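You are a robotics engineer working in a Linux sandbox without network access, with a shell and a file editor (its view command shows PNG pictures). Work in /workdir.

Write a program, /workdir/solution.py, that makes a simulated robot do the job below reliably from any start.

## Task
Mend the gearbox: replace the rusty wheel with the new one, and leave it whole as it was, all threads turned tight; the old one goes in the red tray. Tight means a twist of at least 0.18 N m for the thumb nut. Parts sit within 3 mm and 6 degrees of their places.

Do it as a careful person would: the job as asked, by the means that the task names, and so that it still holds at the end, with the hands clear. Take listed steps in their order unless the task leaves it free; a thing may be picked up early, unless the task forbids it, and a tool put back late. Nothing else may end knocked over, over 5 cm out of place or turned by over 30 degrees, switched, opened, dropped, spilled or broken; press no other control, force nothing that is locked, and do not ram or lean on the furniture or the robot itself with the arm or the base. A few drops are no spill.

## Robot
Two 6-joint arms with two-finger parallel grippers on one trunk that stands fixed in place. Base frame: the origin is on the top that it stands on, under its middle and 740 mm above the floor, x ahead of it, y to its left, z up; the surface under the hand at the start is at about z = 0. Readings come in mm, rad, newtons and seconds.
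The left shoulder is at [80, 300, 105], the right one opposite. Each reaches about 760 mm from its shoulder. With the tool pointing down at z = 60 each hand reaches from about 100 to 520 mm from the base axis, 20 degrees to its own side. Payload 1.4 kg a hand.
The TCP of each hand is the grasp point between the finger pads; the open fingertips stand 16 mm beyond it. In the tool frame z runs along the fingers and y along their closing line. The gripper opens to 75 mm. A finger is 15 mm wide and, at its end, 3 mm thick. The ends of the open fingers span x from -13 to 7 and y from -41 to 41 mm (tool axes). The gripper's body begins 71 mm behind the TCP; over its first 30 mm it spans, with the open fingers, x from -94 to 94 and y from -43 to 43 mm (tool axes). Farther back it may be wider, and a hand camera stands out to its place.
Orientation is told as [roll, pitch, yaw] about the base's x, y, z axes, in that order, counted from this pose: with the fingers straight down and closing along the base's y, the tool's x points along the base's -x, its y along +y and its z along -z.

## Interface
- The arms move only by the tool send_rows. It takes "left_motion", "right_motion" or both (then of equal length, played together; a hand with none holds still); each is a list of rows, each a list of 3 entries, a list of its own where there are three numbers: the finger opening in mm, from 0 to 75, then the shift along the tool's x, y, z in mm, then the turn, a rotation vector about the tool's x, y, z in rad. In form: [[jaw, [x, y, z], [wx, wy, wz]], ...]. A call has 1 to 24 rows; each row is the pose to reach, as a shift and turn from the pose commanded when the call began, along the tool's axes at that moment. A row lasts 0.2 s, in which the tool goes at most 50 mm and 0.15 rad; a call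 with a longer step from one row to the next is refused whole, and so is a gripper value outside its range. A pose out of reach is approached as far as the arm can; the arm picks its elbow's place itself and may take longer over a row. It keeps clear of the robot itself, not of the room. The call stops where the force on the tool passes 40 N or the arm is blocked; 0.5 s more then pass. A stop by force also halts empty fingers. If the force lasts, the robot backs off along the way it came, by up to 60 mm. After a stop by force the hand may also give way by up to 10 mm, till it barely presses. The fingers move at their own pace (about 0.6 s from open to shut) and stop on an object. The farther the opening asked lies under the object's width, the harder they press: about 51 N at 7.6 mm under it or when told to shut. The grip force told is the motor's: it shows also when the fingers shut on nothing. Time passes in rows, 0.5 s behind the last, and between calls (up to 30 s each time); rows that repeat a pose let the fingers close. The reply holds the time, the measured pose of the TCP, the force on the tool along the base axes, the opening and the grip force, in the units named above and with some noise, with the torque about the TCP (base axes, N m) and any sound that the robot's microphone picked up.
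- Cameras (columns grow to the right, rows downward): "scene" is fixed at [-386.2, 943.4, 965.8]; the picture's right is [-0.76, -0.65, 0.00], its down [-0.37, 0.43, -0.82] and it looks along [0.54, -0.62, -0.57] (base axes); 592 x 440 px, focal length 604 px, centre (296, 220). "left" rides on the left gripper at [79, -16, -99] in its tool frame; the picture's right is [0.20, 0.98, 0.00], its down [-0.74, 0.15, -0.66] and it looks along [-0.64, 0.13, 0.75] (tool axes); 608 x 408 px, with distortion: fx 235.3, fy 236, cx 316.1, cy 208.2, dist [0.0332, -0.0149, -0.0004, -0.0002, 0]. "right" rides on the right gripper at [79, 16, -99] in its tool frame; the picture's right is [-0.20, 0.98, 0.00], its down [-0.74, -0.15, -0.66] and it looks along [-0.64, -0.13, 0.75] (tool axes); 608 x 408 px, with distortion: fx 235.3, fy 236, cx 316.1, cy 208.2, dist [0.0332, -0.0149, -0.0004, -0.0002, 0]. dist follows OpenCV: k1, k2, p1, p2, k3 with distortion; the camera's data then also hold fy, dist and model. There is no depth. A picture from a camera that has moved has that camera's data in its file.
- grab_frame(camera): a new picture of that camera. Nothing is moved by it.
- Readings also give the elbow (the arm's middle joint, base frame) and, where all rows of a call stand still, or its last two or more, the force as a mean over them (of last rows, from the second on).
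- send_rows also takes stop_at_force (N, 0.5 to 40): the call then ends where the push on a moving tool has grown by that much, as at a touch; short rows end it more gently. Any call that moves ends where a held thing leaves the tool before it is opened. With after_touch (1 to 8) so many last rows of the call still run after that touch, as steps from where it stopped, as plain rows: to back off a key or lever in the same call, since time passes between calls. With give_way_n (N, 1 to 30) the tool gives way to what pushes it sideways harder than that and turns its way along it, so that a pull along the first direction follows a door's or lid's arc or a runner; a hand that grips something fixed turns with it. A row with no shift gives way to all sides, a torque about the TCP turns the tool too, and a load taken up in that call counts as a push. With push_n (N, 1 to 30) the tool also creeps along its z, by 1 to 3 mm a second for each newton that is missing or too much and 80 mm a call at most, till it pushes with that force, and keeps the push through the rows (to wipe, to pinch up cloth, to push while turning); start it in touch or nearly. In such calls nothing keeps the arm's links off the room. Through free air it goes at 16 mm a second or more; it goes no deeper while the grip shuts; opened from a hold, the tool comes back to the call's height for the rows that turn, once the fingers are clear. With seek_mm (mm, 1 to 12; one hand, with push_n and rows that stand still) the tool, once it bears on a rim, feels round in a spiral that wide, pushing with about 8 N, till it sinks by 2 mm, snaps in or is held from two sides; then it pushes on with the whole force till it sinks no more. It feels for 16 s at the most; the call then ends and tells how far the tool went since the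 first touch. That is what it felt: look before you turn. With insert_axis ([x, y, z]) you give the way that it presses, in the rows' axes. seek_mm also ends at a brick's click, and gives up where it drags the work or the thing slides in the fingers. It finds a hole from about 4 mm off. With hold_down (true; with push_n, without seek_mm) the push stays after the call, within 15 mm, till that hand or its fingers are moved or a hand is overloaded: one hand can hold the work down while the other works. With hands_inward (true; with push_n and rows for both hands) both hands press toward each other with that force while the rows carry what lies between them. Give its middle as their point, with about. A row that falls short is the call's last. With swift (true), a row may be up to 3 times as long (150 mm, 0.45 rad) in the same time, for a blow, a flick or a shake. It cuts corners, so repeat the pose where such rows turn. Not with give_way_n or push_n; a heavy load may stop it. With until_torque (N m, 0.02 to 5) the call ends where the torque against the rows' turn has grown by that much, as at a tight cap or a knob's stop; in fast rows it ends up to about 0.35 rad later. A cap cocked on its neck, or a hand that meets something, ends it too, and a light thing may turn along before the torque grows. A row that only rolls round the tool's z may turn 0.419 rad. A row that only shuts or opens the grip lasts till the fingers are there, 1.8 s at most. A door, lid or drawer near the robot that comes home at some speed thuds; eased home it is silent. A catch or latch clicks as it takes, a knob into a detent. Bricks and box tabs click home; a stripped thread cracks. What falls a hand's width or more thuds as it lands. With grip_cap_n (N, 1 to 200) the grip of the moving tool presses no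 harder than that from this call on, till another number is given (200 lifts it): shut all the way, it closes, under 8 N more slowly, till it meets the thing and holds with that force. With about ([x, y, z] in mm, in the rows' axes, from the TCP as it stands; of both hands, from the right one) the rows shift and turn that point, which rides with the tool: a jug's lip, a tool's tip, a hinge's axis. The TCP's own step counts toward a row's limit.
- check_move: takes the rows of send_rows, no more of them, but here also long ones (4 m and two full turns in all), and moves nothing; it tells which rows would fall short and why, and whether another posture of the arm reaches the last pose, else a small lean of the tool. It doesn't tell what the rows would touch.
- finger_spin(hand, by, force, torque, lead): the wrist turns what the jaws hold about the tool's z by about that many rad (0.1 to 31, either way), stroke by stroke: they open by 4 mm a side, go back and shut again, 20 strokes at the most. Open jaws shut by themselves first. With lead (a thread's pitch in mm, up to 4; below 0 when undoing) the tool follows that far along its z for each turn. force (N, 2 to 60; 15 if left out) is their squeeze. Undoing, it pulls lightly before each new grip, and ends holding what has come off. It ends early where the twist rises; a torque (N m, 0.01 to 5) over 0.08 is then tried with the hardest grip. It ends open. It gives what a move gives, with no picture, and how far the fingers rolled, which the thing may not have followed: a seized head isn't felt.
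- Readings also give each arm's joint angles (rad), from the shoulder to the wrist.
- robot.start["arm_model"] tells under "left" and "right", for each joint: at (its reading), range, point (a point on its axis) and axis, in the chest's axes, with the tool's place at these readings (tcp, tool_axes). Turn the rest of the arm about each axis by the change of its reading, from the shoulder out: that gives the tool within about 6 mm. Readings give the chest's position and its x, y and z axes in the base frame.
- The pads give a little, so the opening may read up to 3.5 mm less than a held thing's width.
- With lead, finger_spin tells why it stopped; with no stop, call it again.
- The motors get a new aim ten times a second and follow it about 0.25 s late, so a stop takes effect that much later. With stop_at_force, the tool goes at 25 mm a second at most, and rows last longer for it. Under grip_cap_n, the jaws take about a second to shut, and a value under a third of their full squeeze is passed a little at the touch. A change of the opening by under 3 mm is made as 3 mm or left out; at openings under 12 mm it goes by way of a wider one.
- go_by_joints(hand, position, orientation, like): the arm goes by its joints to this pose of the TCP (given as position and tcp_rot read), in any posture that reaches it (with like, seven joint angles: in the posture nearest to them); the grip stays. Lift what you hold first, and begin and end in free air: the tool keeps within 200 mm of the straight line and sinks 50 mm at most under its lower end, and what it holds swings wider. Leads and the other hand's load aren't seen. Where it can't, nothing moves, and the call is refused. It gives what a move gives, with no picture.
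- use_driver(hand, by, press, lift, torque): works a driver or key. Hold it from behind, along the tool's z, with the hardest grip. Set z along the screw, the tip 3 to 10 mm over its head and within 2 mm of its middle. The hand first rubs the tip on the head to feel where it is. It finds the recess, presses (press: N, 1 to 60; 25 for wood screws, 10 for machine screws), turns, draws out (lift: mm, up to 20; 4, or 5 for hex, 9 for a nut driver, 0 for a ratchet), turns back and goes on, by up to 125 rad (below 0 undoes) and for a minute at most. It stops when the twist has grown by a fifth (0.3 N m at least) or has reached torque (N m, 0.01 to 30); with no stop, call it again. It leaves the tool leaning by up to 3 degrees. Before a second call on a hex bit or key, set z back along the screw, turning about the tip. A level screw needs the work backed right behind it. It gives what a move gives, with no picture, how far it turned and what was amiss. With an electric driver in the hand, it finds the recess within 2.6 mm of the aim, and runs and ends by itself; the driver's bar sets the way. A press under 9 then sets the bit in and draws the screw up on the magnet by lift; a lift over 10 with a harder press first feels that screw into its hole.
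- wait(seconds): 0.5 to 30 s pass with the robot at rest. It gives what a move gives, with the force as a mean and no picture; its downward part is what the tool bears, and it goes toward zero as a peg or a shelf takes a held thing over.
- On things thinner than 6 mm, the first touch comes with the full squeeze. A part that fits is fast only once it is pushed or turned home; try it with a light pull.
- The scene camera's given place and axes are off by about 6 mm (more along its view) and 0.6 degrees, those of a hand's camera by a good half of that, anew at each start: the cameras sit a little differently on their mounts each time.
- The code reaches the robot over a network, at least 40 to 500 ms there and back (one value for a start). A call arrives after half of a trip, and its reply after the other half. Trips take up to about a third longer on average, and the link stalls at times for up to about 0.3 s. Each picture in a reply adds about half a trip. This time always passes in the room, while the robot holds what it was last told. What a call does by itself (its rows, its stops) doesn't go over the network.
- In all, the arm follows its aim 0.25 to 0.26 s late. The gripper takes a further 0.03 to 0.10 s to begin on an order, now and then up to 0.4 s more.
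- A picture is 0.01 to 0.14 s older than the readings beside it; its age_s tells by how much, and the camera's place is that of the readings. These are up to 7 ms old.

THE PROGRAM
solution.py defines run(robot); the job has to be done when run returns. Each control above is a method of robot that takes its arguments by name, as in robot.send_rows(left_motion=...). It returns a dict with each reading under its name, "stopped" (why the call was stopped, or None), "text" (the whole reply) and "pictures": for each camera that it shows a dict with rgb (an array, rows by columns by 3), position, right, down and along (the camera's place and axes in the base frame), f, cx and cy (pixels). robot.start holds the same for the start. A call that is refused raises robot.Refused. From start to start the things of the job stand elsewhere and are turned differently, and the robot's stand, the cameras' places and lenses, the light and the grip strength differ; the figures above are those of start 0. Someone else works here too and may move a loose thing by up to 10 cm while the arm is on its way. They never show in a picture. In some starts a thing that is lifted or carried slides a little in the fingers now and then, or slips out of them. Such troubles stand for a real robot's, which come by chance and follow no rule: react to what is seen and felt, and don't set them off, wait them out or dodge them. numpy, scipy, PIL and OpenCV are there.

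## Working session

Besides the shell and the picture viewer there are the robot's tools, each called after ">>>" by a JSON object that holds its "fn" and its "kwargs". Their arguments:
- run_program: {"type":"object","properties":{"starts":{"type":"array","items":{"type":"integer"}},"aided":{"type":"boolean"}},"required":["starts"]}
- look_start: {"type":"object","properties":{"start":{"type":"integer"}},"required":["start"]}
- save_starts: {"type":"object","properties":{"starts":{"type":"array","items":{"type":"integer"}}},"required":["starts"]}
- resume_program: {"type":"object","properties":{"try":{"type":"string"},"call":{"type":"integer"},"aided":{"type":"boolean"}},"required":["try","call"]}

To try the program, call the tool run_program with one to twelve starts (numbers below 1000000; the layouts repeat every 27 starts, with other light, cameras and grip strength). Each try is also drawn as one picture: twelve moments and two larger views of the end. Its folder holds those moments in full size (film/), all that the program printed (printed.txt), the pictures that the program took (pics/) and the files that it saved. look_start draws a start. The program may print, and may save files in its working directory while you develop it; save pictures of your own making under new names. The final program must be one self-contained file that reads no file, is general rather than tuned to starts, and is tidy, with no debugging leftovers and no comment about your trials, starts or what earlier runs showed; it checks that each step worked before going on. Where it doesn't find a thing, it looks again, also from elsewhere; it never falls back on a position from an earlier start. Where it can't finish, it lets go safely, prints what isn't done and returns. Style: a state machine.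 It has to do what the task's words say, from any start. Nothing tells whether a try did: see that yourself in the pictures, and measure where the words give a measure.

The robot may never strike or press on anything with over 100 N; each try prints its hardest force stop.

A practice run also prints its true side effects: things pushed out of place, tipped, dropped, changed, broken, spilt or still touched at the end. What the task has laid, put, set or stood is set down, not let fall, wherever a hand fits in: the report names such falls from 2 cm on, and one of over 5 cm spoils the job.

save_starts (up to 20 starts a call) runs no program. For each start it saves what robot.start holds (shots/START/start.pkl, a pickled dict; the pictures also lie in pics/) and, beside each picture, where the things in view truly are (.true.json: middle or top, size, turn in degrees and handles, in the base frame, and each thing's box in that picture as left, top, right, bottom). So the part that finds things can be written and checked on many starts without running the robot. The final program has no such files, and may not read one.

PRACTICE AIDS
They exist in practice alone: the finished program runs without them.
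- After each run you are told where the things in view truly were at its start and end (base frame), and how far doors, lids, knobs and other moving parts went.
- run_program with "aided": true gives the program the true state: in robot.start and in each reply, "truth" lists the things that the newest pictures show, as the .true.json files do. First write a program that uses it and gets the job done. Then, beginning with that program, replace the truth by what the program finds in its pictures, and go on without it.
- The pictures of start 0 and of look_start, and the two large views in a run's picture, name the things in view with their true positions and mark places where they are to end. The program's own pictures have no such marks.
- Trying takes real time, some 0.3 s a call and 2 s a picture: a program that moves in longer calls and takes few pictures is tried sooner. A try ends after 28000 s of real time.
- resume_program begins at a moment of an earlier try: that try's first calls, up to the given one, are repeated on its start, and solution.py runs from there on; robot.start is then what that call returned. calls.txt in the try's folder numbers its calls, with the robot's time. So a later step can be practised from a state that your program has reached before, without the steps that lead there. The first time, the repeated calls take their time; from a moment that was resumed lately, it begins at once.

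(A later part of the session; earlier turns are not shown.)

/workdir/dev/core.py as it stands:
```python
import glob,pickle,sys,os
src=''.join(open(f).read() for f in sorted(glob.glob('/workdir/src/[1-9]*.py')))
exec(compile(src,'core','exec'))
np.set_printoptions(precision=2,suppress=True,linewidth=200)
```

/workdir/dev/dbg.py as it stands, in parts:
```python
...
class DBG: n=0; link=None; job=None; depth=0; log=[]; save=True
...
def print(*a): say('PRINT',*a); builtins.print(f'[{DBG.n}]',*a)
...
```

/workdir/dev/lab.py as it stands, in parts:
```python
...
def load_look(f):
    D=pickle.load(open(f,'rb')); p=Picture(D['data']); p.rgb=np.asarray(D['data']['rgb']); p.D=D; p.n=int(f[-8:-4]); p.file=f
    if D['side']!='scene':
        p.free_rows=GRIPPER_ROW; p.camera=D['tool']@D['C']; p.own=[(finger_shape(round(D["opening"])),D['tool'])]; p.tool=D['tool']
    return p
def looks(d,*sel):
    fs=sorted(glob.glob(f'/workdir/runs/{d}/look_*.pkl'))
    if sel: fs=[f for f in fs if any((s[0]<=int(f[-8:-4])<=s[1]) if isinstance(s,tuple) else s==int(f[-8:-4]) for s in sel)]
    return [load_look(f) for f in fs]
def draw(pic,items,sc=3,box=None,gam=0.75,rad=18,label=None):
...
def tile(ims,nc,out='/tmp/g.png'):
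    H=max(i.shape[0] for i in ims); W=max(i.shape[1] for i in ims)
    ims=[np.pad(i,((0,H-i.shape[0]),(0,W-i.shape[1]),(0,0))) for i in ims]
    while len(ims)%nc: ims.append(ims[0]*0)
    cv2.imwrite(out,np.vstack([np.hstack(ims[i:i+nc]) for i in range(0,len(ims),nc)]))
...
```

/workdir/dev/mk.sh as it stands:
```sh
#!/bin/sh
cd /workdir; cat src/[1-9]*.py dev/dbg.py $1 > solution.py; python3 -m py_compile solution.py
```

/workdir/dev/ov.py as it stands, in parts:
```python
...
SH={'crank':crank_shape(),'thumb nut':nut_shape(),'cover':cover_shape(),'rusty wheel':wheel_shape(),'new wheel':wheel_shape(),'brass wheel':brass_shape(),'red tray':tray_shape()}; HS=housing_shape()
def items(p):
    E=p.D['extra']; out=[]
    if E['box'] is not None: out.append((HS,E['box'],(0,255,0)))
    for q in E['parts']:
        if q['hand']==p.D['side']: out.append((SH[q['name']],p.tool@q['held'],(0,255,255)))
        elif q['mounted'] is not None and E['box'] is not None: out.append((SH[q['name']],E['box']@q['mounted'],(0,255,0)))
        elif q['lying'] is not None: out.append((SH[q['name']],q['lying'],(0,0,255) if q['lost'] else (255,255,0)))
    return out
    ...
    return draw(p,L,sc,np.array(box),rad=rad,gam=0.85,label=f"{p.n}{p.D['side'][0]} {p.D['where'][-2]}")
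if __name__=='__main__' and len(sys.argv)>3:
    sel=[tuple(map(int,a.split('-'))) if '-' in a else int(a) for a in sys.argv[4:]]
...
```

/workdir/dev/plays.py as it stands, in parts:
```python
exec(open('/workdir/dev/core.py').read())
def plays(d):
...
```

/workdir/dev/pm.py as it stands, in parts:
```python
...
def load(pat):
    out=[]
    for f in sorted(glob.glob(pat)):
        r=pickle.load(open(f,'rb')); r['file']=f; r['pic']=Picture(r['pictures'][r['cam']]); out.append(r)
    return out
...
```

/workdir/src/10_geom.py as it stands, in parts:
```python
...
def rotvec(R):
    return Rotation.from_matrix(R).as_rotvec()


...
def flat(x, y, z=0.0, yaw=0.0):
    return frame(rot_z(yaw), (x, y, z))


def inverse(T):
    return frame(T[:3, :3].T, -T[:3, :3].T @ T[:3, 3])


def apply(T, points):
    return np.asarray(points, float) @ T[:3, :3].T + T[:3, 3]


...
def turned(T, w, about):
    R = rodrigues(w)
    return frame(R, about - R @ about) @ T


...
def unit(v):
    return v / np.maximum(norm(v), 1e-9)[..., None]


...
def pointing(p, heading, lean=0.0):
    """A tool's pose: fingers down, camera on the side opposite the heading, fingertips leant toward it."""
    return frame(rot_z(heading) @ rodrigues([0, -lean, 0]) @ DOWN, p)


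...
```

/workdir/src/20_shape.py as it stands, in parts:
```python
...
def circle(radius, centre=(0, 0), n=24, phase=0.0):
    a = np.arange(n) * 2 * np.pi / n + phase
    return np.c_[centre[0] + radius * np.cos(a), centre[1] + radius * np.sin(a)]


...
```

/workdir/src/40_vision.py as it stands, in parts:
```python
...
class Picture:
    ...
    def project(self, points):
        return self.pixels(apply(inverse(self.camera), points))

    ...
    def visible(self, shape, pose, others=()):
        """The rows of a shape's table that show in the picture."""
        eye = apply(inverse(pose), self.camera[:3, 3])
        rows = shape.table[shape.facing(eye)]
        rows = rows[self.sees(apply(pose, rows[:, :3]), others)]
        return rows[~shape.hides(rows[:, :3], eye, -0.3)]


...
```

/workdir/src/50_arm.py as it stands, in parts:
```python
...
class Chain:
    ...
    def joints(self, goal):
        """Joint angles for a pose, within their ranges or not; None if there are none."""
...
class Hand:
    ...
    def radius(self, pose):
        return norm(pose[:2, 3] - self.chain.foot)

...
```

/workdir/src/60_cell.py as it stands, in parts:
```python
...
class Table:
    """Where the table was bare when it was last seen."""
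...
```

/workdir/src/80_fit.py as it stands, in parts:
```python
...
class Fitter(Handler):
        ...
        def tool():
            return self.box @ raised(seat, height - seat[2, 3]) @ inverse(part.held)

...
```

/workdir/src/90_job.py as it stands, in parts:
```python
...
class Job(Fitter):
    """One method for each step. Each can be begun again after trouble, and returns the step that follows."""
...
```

```bash
cd /workdir && cat > dev/selfcol.py <<'E'
def run(robot):
    j=Job(robot); out=[]; DBG.link=j.link
    def check(h,poses):
        rows=[[75.0,(s:=inverse(h.aim)@T)[:3,3].tolist(),rotvec(s[:3,:3]).tolist()] for T in poses]
        try: r=robot.check_move(**{f'{h.side}_motion':rows}); return r['text']
        except robot.Refused as e: return 'REF '+str(e)
    def pose(h,b,r,z,lean,roll):
        s=h.mirror[1,1]; b=b*s
        p=apply(flat(*h.chain.foot,0,b),(r,0,z)); T=pointing(p,b+roll); o=unit(p[:2]-h.chain.foot)
        return turned(T,lean*np.array([o[1],-o[0],0]),p)
    h=j.hands[1]
    for z in (20,60,110,155):
        for lean in (-0.38,-0.19,0,0.19,0.38,0.55):
            for roll in (0,0.8,-0.8,1.6,-1.6,2.1,-2.1):
                P=[pose(h,0,r,z,lean,roll) for r in np.arange(290,100,-8)]
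                out.append(('near',z,lean,roll,P,check(h,P)))
    for z in (60,110,155):
        for r in (220,270,320,370,420):
            for roll in (0,1,-1,2,-2):
                P=[pose(h,-b,r,z,0 if z<150 else 0.25,roll) for b in np.arange(0.7,1.9,0.05)]
                out.append(('pole',z,r,roll,P,check(h,P)))
    pickle.dump(out,open('selfcol.pkl','wb'))
E
sh dev/mk.sh dev/selfcol.py
```

```text
(no output)
```

>>> {"fn": "run_program", "kwargs": {"starts": [0], "aided": true}}

```text
start 0: the program ran to its end; ended at 40 s after 243 calls; force stops 0; side effects: none; picture: runs/019_start0/film.png
truly, at the start (base frame, mm): gearbox housing middle [251.0, -32.0, 29.0], turned -91.0 degrees; new wheel middle [442.0, 218.0, 17.0], turned 31.0 degrees; gear cover middle [205.0, -31.0, 53.0], turned -91.0 degrees; thumb nut middle [215.0, 43.0, 55.0], turned -91.0 degrees; thumb nut middle [212.0, -105.0, 55.0], turned -91.0 degrees; crank middle [263.0, -54.0, 76.0], turned -76.0 degrees; rusty wheel middle [214.0, -10.0, 45.0], turned -91.0 degrees; scrap top [333.0, -290.0, 4.0], turned -62.0 degrees; red tray middle [333.0, -290.0, 16.0], turned -62.0 degrees; green parts tray middle [340.0, 260.0, 6.0], turned -90.0 degrees; opener leaflet middle [599.0, 339.0, 133.0], turned -91.0 degrees; yellow t-shirt middle [568.0, -33.0, 38.0], its own corners (two of the hem, then the upper outer ends) [[653.0, -44.0, 2.0], [563.0, -60.0, 2.0], [550.0, 67.0, 1.0], [625.0, -108.0, 2.0]], the middle of its top edge [479.0, 27.0, 1.0], 17% lying open
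truly, at the end (base frame, mm): gearbox housing middle [251.0, -32.0, 29.0], turned -91.0 degrees; new wheel middle [442.0, 218.0, 17.0], turned 31.0 degrees; gear cover middle [205.0, -31.0, 53.0], turned -91.0 degrees; thumb nut middle [215.0, 43.0, 55.0], turned -91.0 degrees; thumb nut middle [212.0, -105.0, 55.0], turned -91.0 degrees; crank middle [263.0, -54.0, 76.0], turned -76.0 degrees; rusty wheel middle [214.0, -10.0, 45.0], turned -91.0 degrees; scrap top [333.0, -290.0, 4.0], turned -62.0 degrees; red tray middle [333.0, -290.0, 16.0], turned -62.0 degrees; green parts tray middle [340.0, 260.0, 6.0], turned -90.0 degrees; opener leaflet middle [599.0, 339.0, 133.0], turned -91.0 degrees; yellow t-shirt middle [568.0, -33.0, 38.0], its own corners (two of the hem, then the upper outer ends) [[653.0, -44.0, 2.0], [563.0, -60.0, 2.0], [550.0, 67.0, 1.0], [625.0, -108.0, 2.0]], the middle of its top edge [479.0, 27.0, 1.0], 17% lying open
```

```bash
cd /workdir && cat > /tmp/a.py <<'E'
exec(open('/workdir/dev/core.py').read())
import re
O=pickle.load(open('runs/019_start0/selfcol.pkl','rb'))
for i in (0,14,50,170,200): print(O[i][:4],O[i][5][:700].replace('\n',' | '))
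E
python3 /tmp/a.py
```

```text
('near', 20, -0.38, 0) left hand would fall short: row 23, 24 (row 23: the arm would meet the robot's body; short by 5.0 mm and 0.0 rad; no clear posture reaches the last pose from here; it does with the tool turned by [-0.175, 0.192, 0.07] rad about the base axes)
('near', 20, 0, 0) left hand would fall short: row 18, 19, 20, 21, 22, 23, 24 (row 18: the arm would meet the robot's body; short by 9.0 mm and 0.0 rad; no clear posture reaches the last pose from here; it does with the tool turned by [0.0, 0.524, 0.0] rad about the base axes)
('near', 60, -0.19, 0.8) every row is in reach
('pole', 60, 220, -1) left hand would fall short: row 18, 19, 20, 21, 22, 23, 24 (row 18: the arm would meet the robot's body; short by 6.0 mm and 0.017 rad; no clear posture reaches the last pose from here; it does with the tool turned by [-0.122, -0.227, 0.0] rad about the base axes)
('pole', 110, 270, -1) left hand would fall short: row 16, 17, 18, 19, 20, 21, 22, 23, 24 (row 16: the arm would meet the robot's body; short by 7.0 mm and 0.017 rad; no clear posture reaches the last pose from here)
```

```bash
cd /workdir && cat > /tmp/a.py <<'E'
exec(open('/workdir/dev/core.py').read())
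import re
O=pickle.load(open('runs/019_start0/selfcol.pkl','rb'))
S=pickle.load(open('/workdir/shots/0/start.pkl','rb'))
class R: start=S
h=Job(R()).hands[1]
import itertools
for key,g in itertools.groupby(O,lambda o:o[:3]):
    line=[]
    for o in g:
        m=re.search(r'\(row (\d+): ([^;]*)',o[5])
        if not m: line.append('   ok   ' if 'reach' in o[5] else 'REF'); continue
        k=int(m[1])-1; T=o[4][k]; q=h.chain.joints(T); why='B' if 'body' in m[2] else 'j'
        line.append(f'{h.radius(T):.0f}{why} q{q[2]:.2f}' if key[0]=='near' and q is not None else f'{T[0,3]:.0f},{T[1,3]:.0f}{why}')
    print(key,' | '.join(line))
print(h.chain.points,h.chain.range)
E
python3 /tmp/a.py
```

```text
('near', 20, -0.38) 114B q2.35 |    ok    |    ok    |    ok    |    ok    | 114B q2.50 | 114B q2.50
('near', 20, -0.19) 138B q2.37 |    ok    |    ok    | 114B q2.55 | 106B q2.57 | 130B q2.55 | 130B q2.55
('near', 20, 0) 154B q2.43 |    ok    | 114B q2.58 | 122B q2.63 | 122B q2.63 | 146B q2.63 | 146B q2.63
('near', 20, 0.19) 178B q2.49 | 106B q2.70 | 146B q2.61 | 130B q2.72 | 130B q2.72 | 146B q2.75 | 146B q2.75
('near', 20, 0.38) 194B q2.59 | 114B q2.77 | 154B q2.72 | 130B q2.82 | 122B q2.82 | 146B q2.86 | 154B q2.85
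('near', 20, 0.55) 194B q2.73 | 130B q2.84 | 162B q2.81 | 146B q2.90 | 146B q2.90 | 178B q2.94 | 178B q2.94
('near', 60, -0.38)    ok    |    ok    |    ok    |    ok    |    ok    | 114B q2.37 | 114B q2.37
('near', 60, -0.19) 114B q2.34 |    ok    |    ok    | 106B q2.44 | 106B q2.44 | 122B q2.44 | 122B q2.44
('near', 60, 0) 138B q2.36 |    ok    | 106B q2.46 | 122B q2.49 | 122B q2.49 | 146B q2.49 | 146B q2.49
('near', 60, 0.19) 162B q2.40 | 106B q2.54 | 122B q2.52 | 138B q2.56 | 130B q2.57 | 154B q2.58 | 162B q2.57
('near', 60, 0.38) 194B q2.45 | 122B q2.60 | 146B q2.58 | 146B q2.65 | 146B q2.65 | 162B q2.69 | 162B q2.69
('near', 60, 0.55) 202B q2.56 | 130B q2.68 | 170B q2.65 | 146B q2.74 | 146B q2.74 | 162B q2.79 | 162B q2.79
('near', 110, -0.38) 290j q1.24 | 290j q1.30 | 290j q1.30 | 290j q1.44 | 290j q1.44 | 290j q1.52 | 290j q1.52
('near', 110, -0.19)    ok    |    ok    |    ok    | 106B q2.25 | 106B q2.25 | 130j q2.23 | 122j q2.25
('near', 110, 0)    ok    |    ok    |    ok    | 106B q2.32 | 106B q2.32 | 114B q2.34 | 114B q2.34
('near', 110, 0.19) 106B q2.31 |    ok    |    ok    | 114B q2.38 | 106B q2.39 | 130B q2.40 | 130B q2.40
('near', 110, 0.38) 146B q2.34 |    ok    |    ok    | 122B q2.45 | 122B q2.45 | 154B q2.49 | 154B q2.49
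('near', 110, 0.55) 178B q2.40 | 114B q2.47 | 130B q2.47 | 138B q2.53 | 138B q2.53 | 162B q2.58 | 170B q2.58
('near', 155, -0.38) 290j q1.04 | 290j q1.11 | 290j q1.11 | 290j q1.24 | 290j q1.24 | 290j q1.33 | 290j q1.33
('near', 155, -0.19) 290j q1.24 | 290j q1.30 | 290j q1.30 | 290j q1.43 | 290j q1.43 | 290j q1.52 | 290j q1.52
('near', 155, 0) 106j q2.06 | 114j q2.06 | 114j q2.06 | 138j q2.07 | 138j q2.07 | 162j q2.07 | 162j q2.07
('near', 155, 0.19)    ok    |    ok    |    ok    | 106j q2.19 | 106j q2.19 | 122j q2.21 | 122j q2.21
('near', 155, 0.38)    ok    |    ok    |    ok    |    ok    |    ok    | 106j q2.29 | 106j q2.29
('near', 155, 0.55)    ok    |    ok    |    ok    |    ok    |    ok    | 114j q2.36 | 114j q2.36
('pole', 60, 220) 65,80B | 43,80B | 65,80B | 54,80B | 150,99j
('pole', 60, 270) 79,30B | 66,30B | 106,34B | 52,30B | 170,53j
('pole', 60, 320) 83,-19B | 83,-19B | 99,-18B | 67,-20B | 191,8j
('pole', 60, 370) -6,-64B | 13,-67B | 49,-70B | 49,-70B | 211,-38j
('pole', 60, 420) -15,-113B |    ok    | -35,-109B |    ok    | 232,-84j
('pole', 110, 220) 54,80B | -0,88B | 43,80B | 32,82B | 150,99j
('pole', 110, 270) 52,30B | 39,31B | 93,32B | 39,31B | 170,53j
('pole', 110, 320) 51,-20B | 67,-20B | 83,-19B | 35,-19B | 191,8j
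('pole', 110, 370) -24,-61B | 31,-69B | 13,-67B | 13,-67B | 211,-38j
('pole', 110, 420) 381,29j |    ok    | -35,-109B |    ok    | 232,-84j
('pole', 155, 220) 32,82B |    ok    | 21,83B |    ok    | 150,99j
('pole', 155, 270) 39,31B | 25,32B | 52,30B | 39,31B | 170,53j
('pole', 155, 320) 35,-19B | -28,-8B | 83,-19B | 19,-18B | 191,8j
('pole', 155, 370) -42,-56B | 49,-70B | 31,-69B | -6,-64B | 211,-38j
('pole', 155, 420) -35,-109B |    ok    | -56,-104B |    ok    | 232,-84j
[[ 60.2 299.8  64.2]
 [ 80.2 299.6 105.1]
 [192.4 298.8 344.1]
 [444.3 296.8 356. ]
 [482.7 296.6 281.4]
 [442.7 296.7 246.7]] [[-2.58  3.02]
 [-1.54  2.06]
 [ 0.03  3.05]
 [-1.54  1.54]
 [ 0.03  3.11]
 [-2.06  2.06]]
```

```bash
cd /workdir && cat > dev/map.py <<'E'
exec(open('/workdir/dev/ov.py').read().split("if __name__")[0])
def tmap(p):
    E=p.D['extra']; n=Table.CELLS; b=np.unpackbits(E['bare'])[:n[0]*n[1]].reshape(n)
    im=cv2.resize(np.dstack([b*90+30,b*150+30,b*200+30]).astype(np.uint8)[::-1,::-1],None,fx=3,fy=3,interpolation=0)
    def px(P): return np.c_[(600-P[:,1])/5*3+1,(500-P[:,0])/5*3+1].round().astype(np.int32)
    for s,T,c in items(p):
        for r in s.hulls: cv2.polylines(im,[cv2.convexHull(px(apply(T,np.vstack(r))))],True,c,1)
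    for y in (300,-300):
        for r in (200,450): cv2.circle(im,tuple(px(np.array([[60,y]]))[0].tolist()),int(r*.6),(255,80,80),1)
    cv2.putText(im,p.file.split('/')[-2]+f' {p.n}',(4,14),0,0.5,(0,255,255),1)
    return im
if __name__=='__main__' and len(sys.argv)>1:
    tile([tmap(load_look(sorted(f for f in glob.glob(f'/workdir/runs/{a.split(":")[0]}/look_*.pkl') if int(f[-8:-4])<=int(a.split(':')[1]))[-1])) for a in sys.argv[1:]],2)
E
python3 dev/map.py 018_start27:32 018_start27:999 018_start40:32 018_start40:999 018_start38:32 018_start38:250 018_start48:32 018_start46:32 018_start28:32 018_start32:32
```

```text
(no output)
```

View /tmp/g.png

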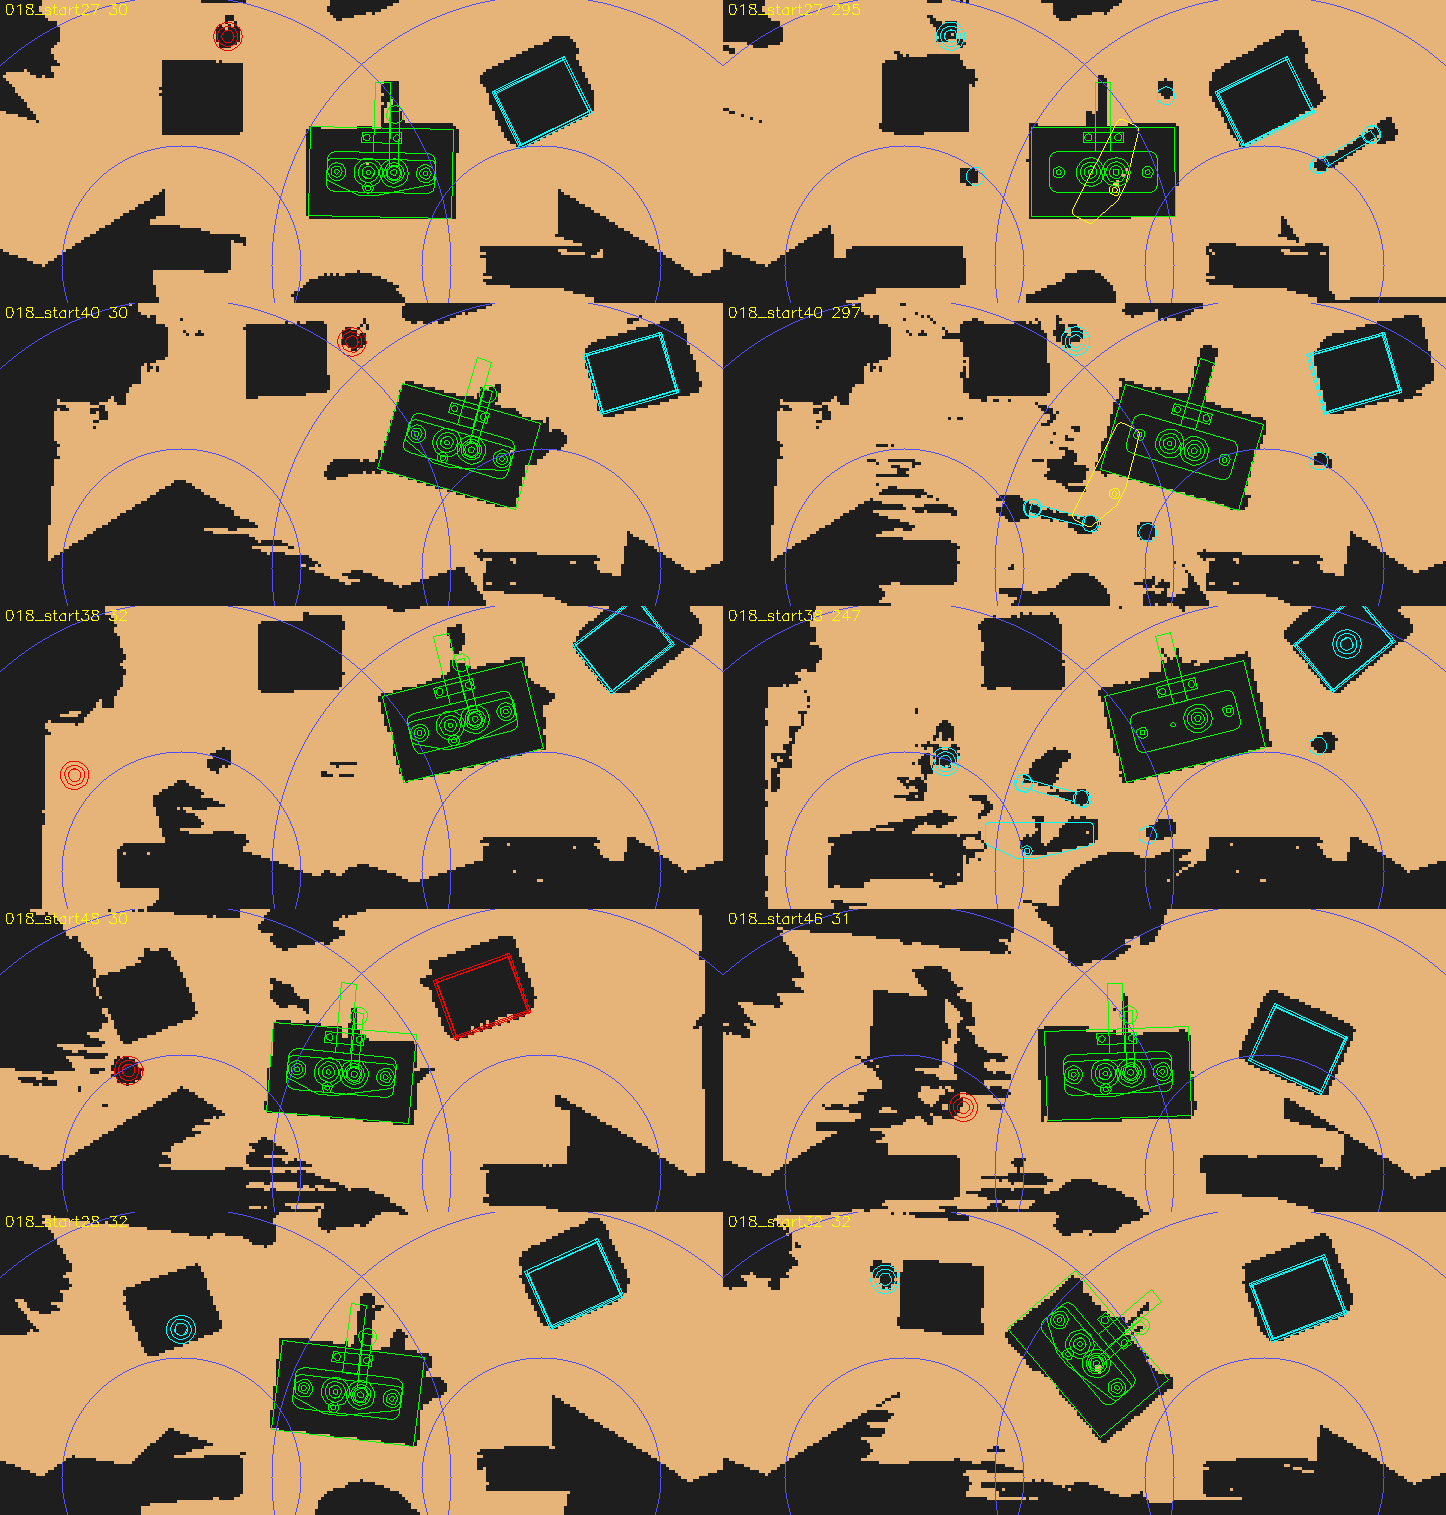

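```bash
cd /workdir && for s in 28 46 32; do echo == $s; awk '/> nuts_on/{f=1} f' runs/018_start$s/log.txt | grep -v "find_box\|squeeze\|travel" | sed 's/thumb nut/nut/' | cut -c1-175 | head -30; done
```

```text
== 28
[310 470s] > nuts_on
[310 470s]  > pick nut .
[310 470s]   > locate nut
[310 470s]   < choose_grip nut . (0.00, 0.19, -0.19, 0.38, 0.55) = (left, <0.0,0.0,19.5 y135.0 t0.0>) 
[312 474s]   < spot nut . = True <344.7,164.9,-0.3 y-171.4 t0.2> merit 0.78
[315 476s]   < spot nut . = True <344.4,164.6,-0.5 y-175.2 t0.4> merit 0.76
[318 478s]   < spot nut . = True <343.2,162.8,-0.7 y-176.6 t0.2> merit 0.75
[323 482s]   < spot nut . = True <343.6,163.5,-0.7 y-173.7 t0.3> merit 0.71
[323 482s]   < close_in left nut <0.0,0.0,19.5 y135.0 t0.0> = True l p=[342.7 162.8  18.1] hd=-0.73 tilt=0.01 lead=[ 1.5 -0.1  2. ] F=[-0.3, 0.1, -1.3] Mz=-0.01 jaw=42.9
[325 484s]   < fit_held nut . = 0.46 grip at [-0.05  0.28 -0.49] axis [ 0.01 -0.  ] yaw -132.0
[326 486s]   < draw_up nut 11.43 = True l p=[343.2 162.8  31.2] hd=-0.73 tilt=0.01 lead=[ 1.1 -0.2  2.9] F=[-0.2, 0.6, -2.0] Mz=0.01 jaw=28.6 under=12.1
[326 486s]  > insert nut <-74.0,0.0,46.2 y-60.0 t0.0> 54.20
[328 489s]   < fit_held nut . = 0.45 grip at [ 0.09  0.25 -0.49] axis [0.01 0.  ] yaw -132.1
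[336 495s]   < fit_held nut . = 0.50 grip at [-2.28  0.72  1.54] axis [-0.02 -0.  ] yaw -132.3 SLID
[343 501s]   < fit_held nut . = 0.51 grip at [-2.31  0.68  1.57] axis [-0.02 -0.  ] yaw -132.3
[343 501s]   < line_up nut <-74.0,0.0,46.2 y-60.0 t0.0> 60.50 = None l p=[212.1  98.2  82. ] hd=-0.44 tilt=0.02 lead=[ 0.1  0.8 -0.4] F=[-1.2, 0.8, -0.8] Mz=0.01 jaw=28.6 unde
[367 526s]   < sink nut 54.20 6.00 = False l p=[212.5  97.7  73.2] hd=-0.44 tilt=0.02 lead=[-0.3  1.4 -4. ] F=[0.8, -0.8, 2.8] Mz=0.01 jaw=28.6 under=52.2
[369 529s]   < draw_up nut 63 = True l p=[211.9  98.3  86.3] hd=-0.45 tilt=0.01 lead=[0.4 0.7 1.8] F=[0.5, 0.1, -1.7] Mz=0.0 jaw=28.6 under=65.3
[375 534s]   < fit_held nut . = 0.50 grip at [-2.3   0.67  1.61] axis [-0.02 -0.  ] yaw -132.3
[375 534s]   < line_up nut <-74.0,0.0,46.2 y-60.0 t0.0> 60.50 = None l p=[211.6  98.8  81.4] hd=-0.44 tilt=0.01 lead=[ 1.5 -1.1  1. ] F=[0.3, 0.6, -1.7] Mz=-0.01 jaw=28.6 unde
[399 560s]   < sink nut 54.20 6.00 = False l p=[213.   97.8  73.4] hd=-0.44 tilt=0.03 lead=[ 0.2 -0.3 -4.2] F=[-0.4, 0.0, 2.9] Mz=0.01 jaw=28.6 under=52.4
[401 563s]   < draw_up nut 63 = True l p=[211.6  98.6  84.7] hd=-0.44 tilt=0.02 lead=[ 1.4 -1.   2.9] F=[0.3, 0.3, -0.7] Mz=-0.01 jaw=28.6 under=63.6
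[410 570s]   < fit_held nut . = 0.50 grip at [-2.29  0.69  1.65] axis [-0.02 -0.  ] yaw -132.3
[410 570s]   < line_up nut <-74.0,0.0,46.2 y-60.0 t0.0> 60.50 = None l p=[212.2  98.1  81.6] hd=-0.45 tilt=0.02 lead=[0.2 0.7 1.8] F=[0.0, -0.7, -1.3] Mz=-0.01 jaw=28.6 under=
[434 596s]   < sink nut 54.20 6.00 = False l p=[212.7  97.5  73.2] hd=-0.44 tilt=0.02 lead=[-0.3  1.5 -4. ] F=[0.5, -0.2, 2.6] Mz=0.02 jaw=28.6 under=52.1
[436 598s]   < draw_up nut 63 = True l p=[211.6  98.9  86.9] hd=-0.44 tilt=0.01 lead=[ 0.9 -0.1  2. ] F=[-0.5, 0.6, -1.6] Mz=-0.05 jaw=28.6 under=65.8
[436 598s] PRINT Trouble with 'turn the nuts on tight': the thumb nut doesn't go on.
[436 598s] > nuts_on
[436 598s]  > insert nut <-74.0,0.0,46.2 y-60.0 t0.0> 54.20
[438 600s]   < fit_held nut . = 0.54 grip at [-2.22  0.68  1.66] axis [-0.02 -0.  ] yaw -132.3
== 46
[359 491s] > nuts_on
[359 491s]  > pick nut .
[359 491s]   > locate nut
[359 491s]   < choose_grip nut . (0.00, 0.19, -0.19, 0.38, 0.55) = (left, <0.0,0.0,19.5 y120.0 t0.0>) 
[361 494s]   < spot nut . = True <341.5,139.3,-0.3 y-149.7 t0.4> merit 0.80
[363 496s]   < spot nut . = True <341.6,139.2,-0.4 y-149.4 t0.2> merit 0.75
[366 498s]   < spot nut . = True <341.1,139.2,-0.7 y-147.1 t0.1> merit 0.75
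[366 498s]   < close_in left nut <0.0,0.0,19.5 y120.0 t0.0> = True l p=[341.7 139.3  19.4] hd=-0.51 tilt=0.01 lead=[ 0.5  0.1 -2.9] F=[-4.1, 1.1, 0.2] Mz=-0.02 jaw=42.9
[368 500s]   < fit_held nut . = 0.52 grip at [ 0.37  0.16 -0.05] axis [-0.01 -0.  ] yaw -117.7
[370 502s]   < draw_up nut 11.25 = True l p=[340.4 140.2  33.3] hd=-0.51 tilt=0.01 lead=[ 1.9 -0.5  2.8] F=[0.0, 0.1, -0.7] Mz=-0.02 jaw=28.9 under=13.8
[370 502s]  > insert nut <-74.0,0.0,46.2 y-60.0 t0.0> 54.20
[372 506s]   < fit_held nut . = 0.50 grip at [-1.88  0.36  2.15] axis [-0.01  0.  ] yaw -114.3 SLID
[382 513s]   < fit_held nut . = 0.52 grip at [-1.93  0.39  2.21] axis [-0.01  0.  ] yaw -114.3
[382 513s]   < line_up nut <-74.0,0.0,46.2 y-60.0 t0.0> 60.50 = None l p=[221.9  20.2  82.4] hd=-0.59 tilt=0.01 lead=[-0.8 -0.6 -0.7] F=[0.9, -1.4, 0.3] Mz=0.01 jaw=28.9 under
[406 538s]   < sink nut 54.20 6.00 = False l p=[222.3  19.5  74.6] hd=-0.59 tilt=0.02 lead=[-1.1  0.  -4.7] F=[1.7, -1.1, 2.3] Mz=0.02 jaw=28.9 under=52.9
[408 541s]   < draw_up nut 63 = True l p=[221.5  21.4  87.5] hd=-0.59 tilt=0.01 lead=[-0.4 -1.7  2.3] F=[-0.2, 2.0, -2.2] Mz=-0.03 jaw=28.9 under=65.8
[415 546s]   < fit_held nut . = 0.53 grip at [-4.24  1.08  5.29] axis [0.02 0.  ] yaw -111.2 SLID
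[420 549s]   < fit_held nut . = 0.52 grip at [-4.22  1.19  5.34] axis [ 0.02 -0.  ] yaw -111.0
[425 553s]   < fit_held nut . = 0.53 grip at [-4.33  1.16  5.42] axis [0.02 0.  ] yaw -111.0
[427 554s]   < fit_held nut . = 0.54 grip at [-4.28  1.18  5.37] axis [ 0.02 -0.  ] yaw -111.0
[427 554s]   < line_up nut <-74.0,0.0,46.2 y-60.0 t0.0> 60.50 = None l p=[220.2  21.5  85.2] hd=-0.65 tilt=0.02 lead=[0.8 0.1 0.6] F=[-1.2, 2.7, -1.0] Mz=0.04 jaw=28.9 under=6
[451 578s]   < sink nut 54.20 6.00 = False l p=[220.2  22.4  78.1] hd=-0.64 tilt=0.02 lead=[ 0.8 -0.7 -4.9] F=[2.1, -1.6, 2.9] Mz=-0.02 jaw=28.9 under=53.1
[453 581s]   < draw_up nut 63 = True l p=[220.4  22.5  89.1] hd=-0.65 tilt=0.02 lead=[ 0.5 -0.9  2.1] F=[-0.4, -0.4, -0.1] Mz=0.06 jaw=28.9 under=64.1
[457 584s]   < fit_held nut . = 0.54 grip at [-4.25  1.17  5.35] axis [ 0.02 -0.  ] yaw -111.0
[462 587s]   < fit_held nut . = 0.53 grip at [-4.26  1.17  5.34] axis [ 0.02 -0.  ] yaw -111.1
[462 587s]   < line_up nut <-74.0,0.0,46.2 y-60.0 t0.0> 60.50 = None l p=[220.2  20.9  85.4] hd=-0.64 tilt=0.02 lead=[ 0.3 -1.6  0.4] F=[3.4, -3.1, 1.1] Mz=-0.04 jaw=28.9 unde
[486 612s]   < sink nut 54.20 6.00 = False l p=[219.9  20.7  78. ] hd=-0.64 tilt=0.01 lead=[ 0.5 -1.5 -4.9] F=[0.6, -1.1, 1.4] Mz=0.0 jaw=28.9 under=53.1
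[488 615s]   < draw_up nut 63 = True l p=[220.3  20.6  89.8] hd=-0.64 tilt=0.02 lead=[ 0.1 -1.2  1.8] F=[-0.7, 1.4, -1.0] Mz=-0.03 jaw=28.9 under=64.9
[488 615s] PRINT Trouble with 'turn the nuts on tight': the thumb nut doesn't go on.
[488 615s] > nuts_on
== 32
[398 710s] > nuts_on
[398 710s]  > pick nut .
[398 710s]   > locate nut
[398 710s]   < choose_grip nut . (0.00, 0.19, -0.19, 0.38, 0.55) = (left, <0.0,0.0,19.5 y-150.0 t0.0>) 
[400 714s]   < spot nut . = True <195.6,165.5,-0.0 y103.2 t0.5> merit 0.74
[402 716s]   < spot nut . = True <195.1,164.6,0.2 y100.9 t0.7> merit 0.76
[404 718s]   < spot nut . = True <195.0,163.9,0.4 y99.8 t0.8> merit 0.65
[404 718s]   < close_in left nut <0.0,0.0,19.5 y-150.0 t0.0> = True l p=[194.4 164.3  20.5] hd=-0.85 tilt=0.01 lead=[ 0.4  0.3 -0.8] F=[-2.4, 3.4, 0.4] Mz=-0.05 jaw=42.9
[406 720s]   < fit_held nut . = 0.41 grip at [-0.35  0.56  0.1 ] axis [ 0. -0.] yaw 148.8
[407 722s]   < draw_up nut 12.54 = True l p=[193.6 165.4  31.2] hd=-0.86 tilt=0.01 lead=[ 1.2 -1.   2.6] F=[0.3, -0.5, -0.9] Mz=-0.02 jaw=28.7 under=11.6
[407 722s]  > insert nut <-74.0,0.0,46.2 y-120.0 t0.0> 54.20
[409 726s]   < fit_held nut . = 0.46 grip at [-3.85  1.08  4.29] axis [ 0.02 -0.  ] yaw 149.0 SLID
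[419 736s]   < fit_held nut . = 0.45 grip at [-5.16  1.38  6.18] axis [ 0.06 -0.  ] yaw 150.8 SLID
[428 745s]   < fit_held nut . = 0.46 grip at [-5.22  1.42  6.23] axis [ 0.06 -0.  ] yaw 151.0
[431 748s]   < fit_held nut . = 0.45 grip at [-5.2   1.45  6.22] axis [ 0.06 -0.  ] yaw 151.0
[438 754s]   < fit_held nut . = 0.46 grip at [-5.17  1.44  6.22] axis [ 0.06 -0.  ] yaw 151.0
[441 757s]   < fit_held nut . = 0.46 grip at [-5.21  1.43  6.22] axis [ 0.06 -0.  ] yaw 151.0
[441 757s]   < line_up nut <-74.0,0.0,46.2 y-120.0 t0.0> 60.50 = None l p=[310.   43.8  87.8] hd=-0.87 tilt=0.06 lead=[1.9 0.9 0.2] F=[-1.4, 2.5, -0.1] Mz=-0.01 jaw=28.7 under
[465 788s]   < sink nut 54.20 6.00 = False l p=[310.   43.5  77.1] hd=-0.87 tilt=0.06 lead=[ 1.9  1.4 -3.1] F=[0.8, -0.5, 1.5] Mz=-0.01 jaw=28.7 under=51.1
[467 790s]   < draw_up nut 63 = True l p=[310.9  43.   90.7] hd=-0.87 tilt=0.06 lead=[1.1 1.6 0.8] F=[-0.5, 2.7, -0.8] Mz=0.03 jaw=28.7 under=64.7
[472 795s]   < fit_held nut . = 0.46 grip at [-5.18  1.42  6.2 ] axis [ 0.06 -0.  ] yaw 151.0
[472 795s]   < line_up nut <-74.0,0.0,46.2 y-120.0 t0.0> 60.50 = None l p=[310.5  44.   85.8] hd=-0.87 tilt=0.07 lead=[ 3.   0.5 -0.2] F=[-1.4, 1.7, -1.4] Mz=0.02 jaw=28.7 und
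[496 826s]   < sink nut 54.20 6.00 = False l p=[312.1  43.   77.2] hd=-0.87 tilt=0.06 lead=[ 1.5  1.5 -3.1] F=[1.4, -1.6, 1.3] Mz=0.03 jaw=28.4 under=51.2
[498 829s]   < draw_up nut 63 = True l p=[312.2  42.9  91.9] hd=-0.87 tilt=0.06 lead=[1.5 1.7 1.2] F=[-1.8, 1.2, -1.0] Mz=0.0 jaw=28.4 under=65.9
[506 836s]   < fit_held nut . = 0.46 grip at [-5.24  1.52  6.23] axis [ 0.06 -0.  ] yaw 151.1
[515 845s]   < fit_held nut . = 0.47 grip at [-5.22  1.54  6.22] axis [ 0.06 -0.  ] yaw 151.1
[519 849s]   < fit_held nut . = 0.46 grip at [-5.26  1.5   6.23] axis [ 0.06 -0.  ] yaw 151.1
[523 853s]   < fit_held nut . = 0.46 grip at [-5.22  1.5   6.23] axis [ 0.06 -0.  ] yaw 151.1
[523 853s]   < line_up nut <-74.0,0.0,46.2 y-120.0 t0.0> 60.50 = None l p=[310.8  43.9  86.8] hd=-0.87 tilt=0.06 lead=[0.2 0.2 1.9] F=[1.9, -0.4, 0.4] Mz=-0.01 jaw=28.4 under=
[547 883s]   < sink nut 54.20 6.00 = False l p=[310.2  44.7  77.1] hd=-0.87 tilt=0.07 lead=[ 0.8 -0.7 -2.8] F=[2.0, -1.9, 2.5] Mz=-0.02 jaw=28.4 under=51.0
```

```bash
cd /workdir && cat > /tmp/a.py <<'E'
exec(open('/workdir/dev/ov.py').read().split("if __name__")[0])
ims=[]
for s,ns in ((28,(325,328,336,343)),(46,(368,372,415,420)),(32,(406,409,419,428))):
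    for p in looks(f'018_start{s}',*ns):
        q=[q for q in p.D['extra']['parts'] if q['hand']][0]
        T=p.tool@q['held']; c=p.project(p.tool[:3,3]+[0,0,-8]); r=p.visible(SH[q['name']],T)
        ims.append(draw(p,[(p.project(apply(T,r[:,:3])),(0,255,0))],5,np.r_[c-45,c+45].round(),gam=0.6))
        tr=[t for t in p.D['truth'] if t['name']=='thumb nut']
        print(s,p.n,T[:3,3]+[0,0,8.5],[t['centre'] for t in tr],p.D['extra']['box'][:2,3])
tile(ims,4)
E
python3 /tmp/a.py
```

```text
28 325 [343.07 162.9    7.79] [[346.0, 152.0, 9.0], [338.0, -141.0, 9.0]] [203.73  24.41]
28 328 [215.45  94.26  86.85] [[216.0, 88.0, 87.0], [338.0, -141.0, 9.0]] [203.73  24.41]
28 336 [213.9   97.66  68.86] [[213.0, 91.0, 68.0], [338.0, -141.0, 9.0]] [203.99  24.46]
28 343 [214.32  97.74  69.56] [[211.0, 92.0, 71.0], [338.0, -141.0, 9.0]] [204.12  24.57]
46 368 [341.38 139.61   7.76] [[337.0, 142.0, 9.0], [107.0, -108.0, 9.0]] [226.44 -54.13]
46 372 [223.    20.26  84.38] [[220.0, 22.0, 83.0], [107.0, -108.0, 9.0]] [226.44 -54.13]
46 415 [224.    19.64  68.34] [[219.0, 22.0, 69.0], [107.0, -108.0, 9.0]] [226.67 -54.37]
46 420 [223.73  19.31  68.76] [[216.0, 23.0, 73.0], [107.0, -108.0, 9.0]] [226.68 -54.4 ]
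32 406 [195.21 164.12   8.92] [[188.0, 170.0, 9.0], [288.0, -202.0, 9.0]] [259.75  -7.67]
32 409 [314.31  42.78  84.41] [[309.0, 48.0, 85.0], [288.0, -202.0, 9.0]] [259.75  -7.67]
32 419 [315.47  40.73  68.94] [[308.0, 50.0, 74.0], [288.0, -202.0, 9.0]] [259.57  -7.62]
32 428 [314.68  41.88  68.6 ] [[307.0, 53.0, 75.0], [288.0, -202.0, 9.0]] [259.45  -7.54]
```

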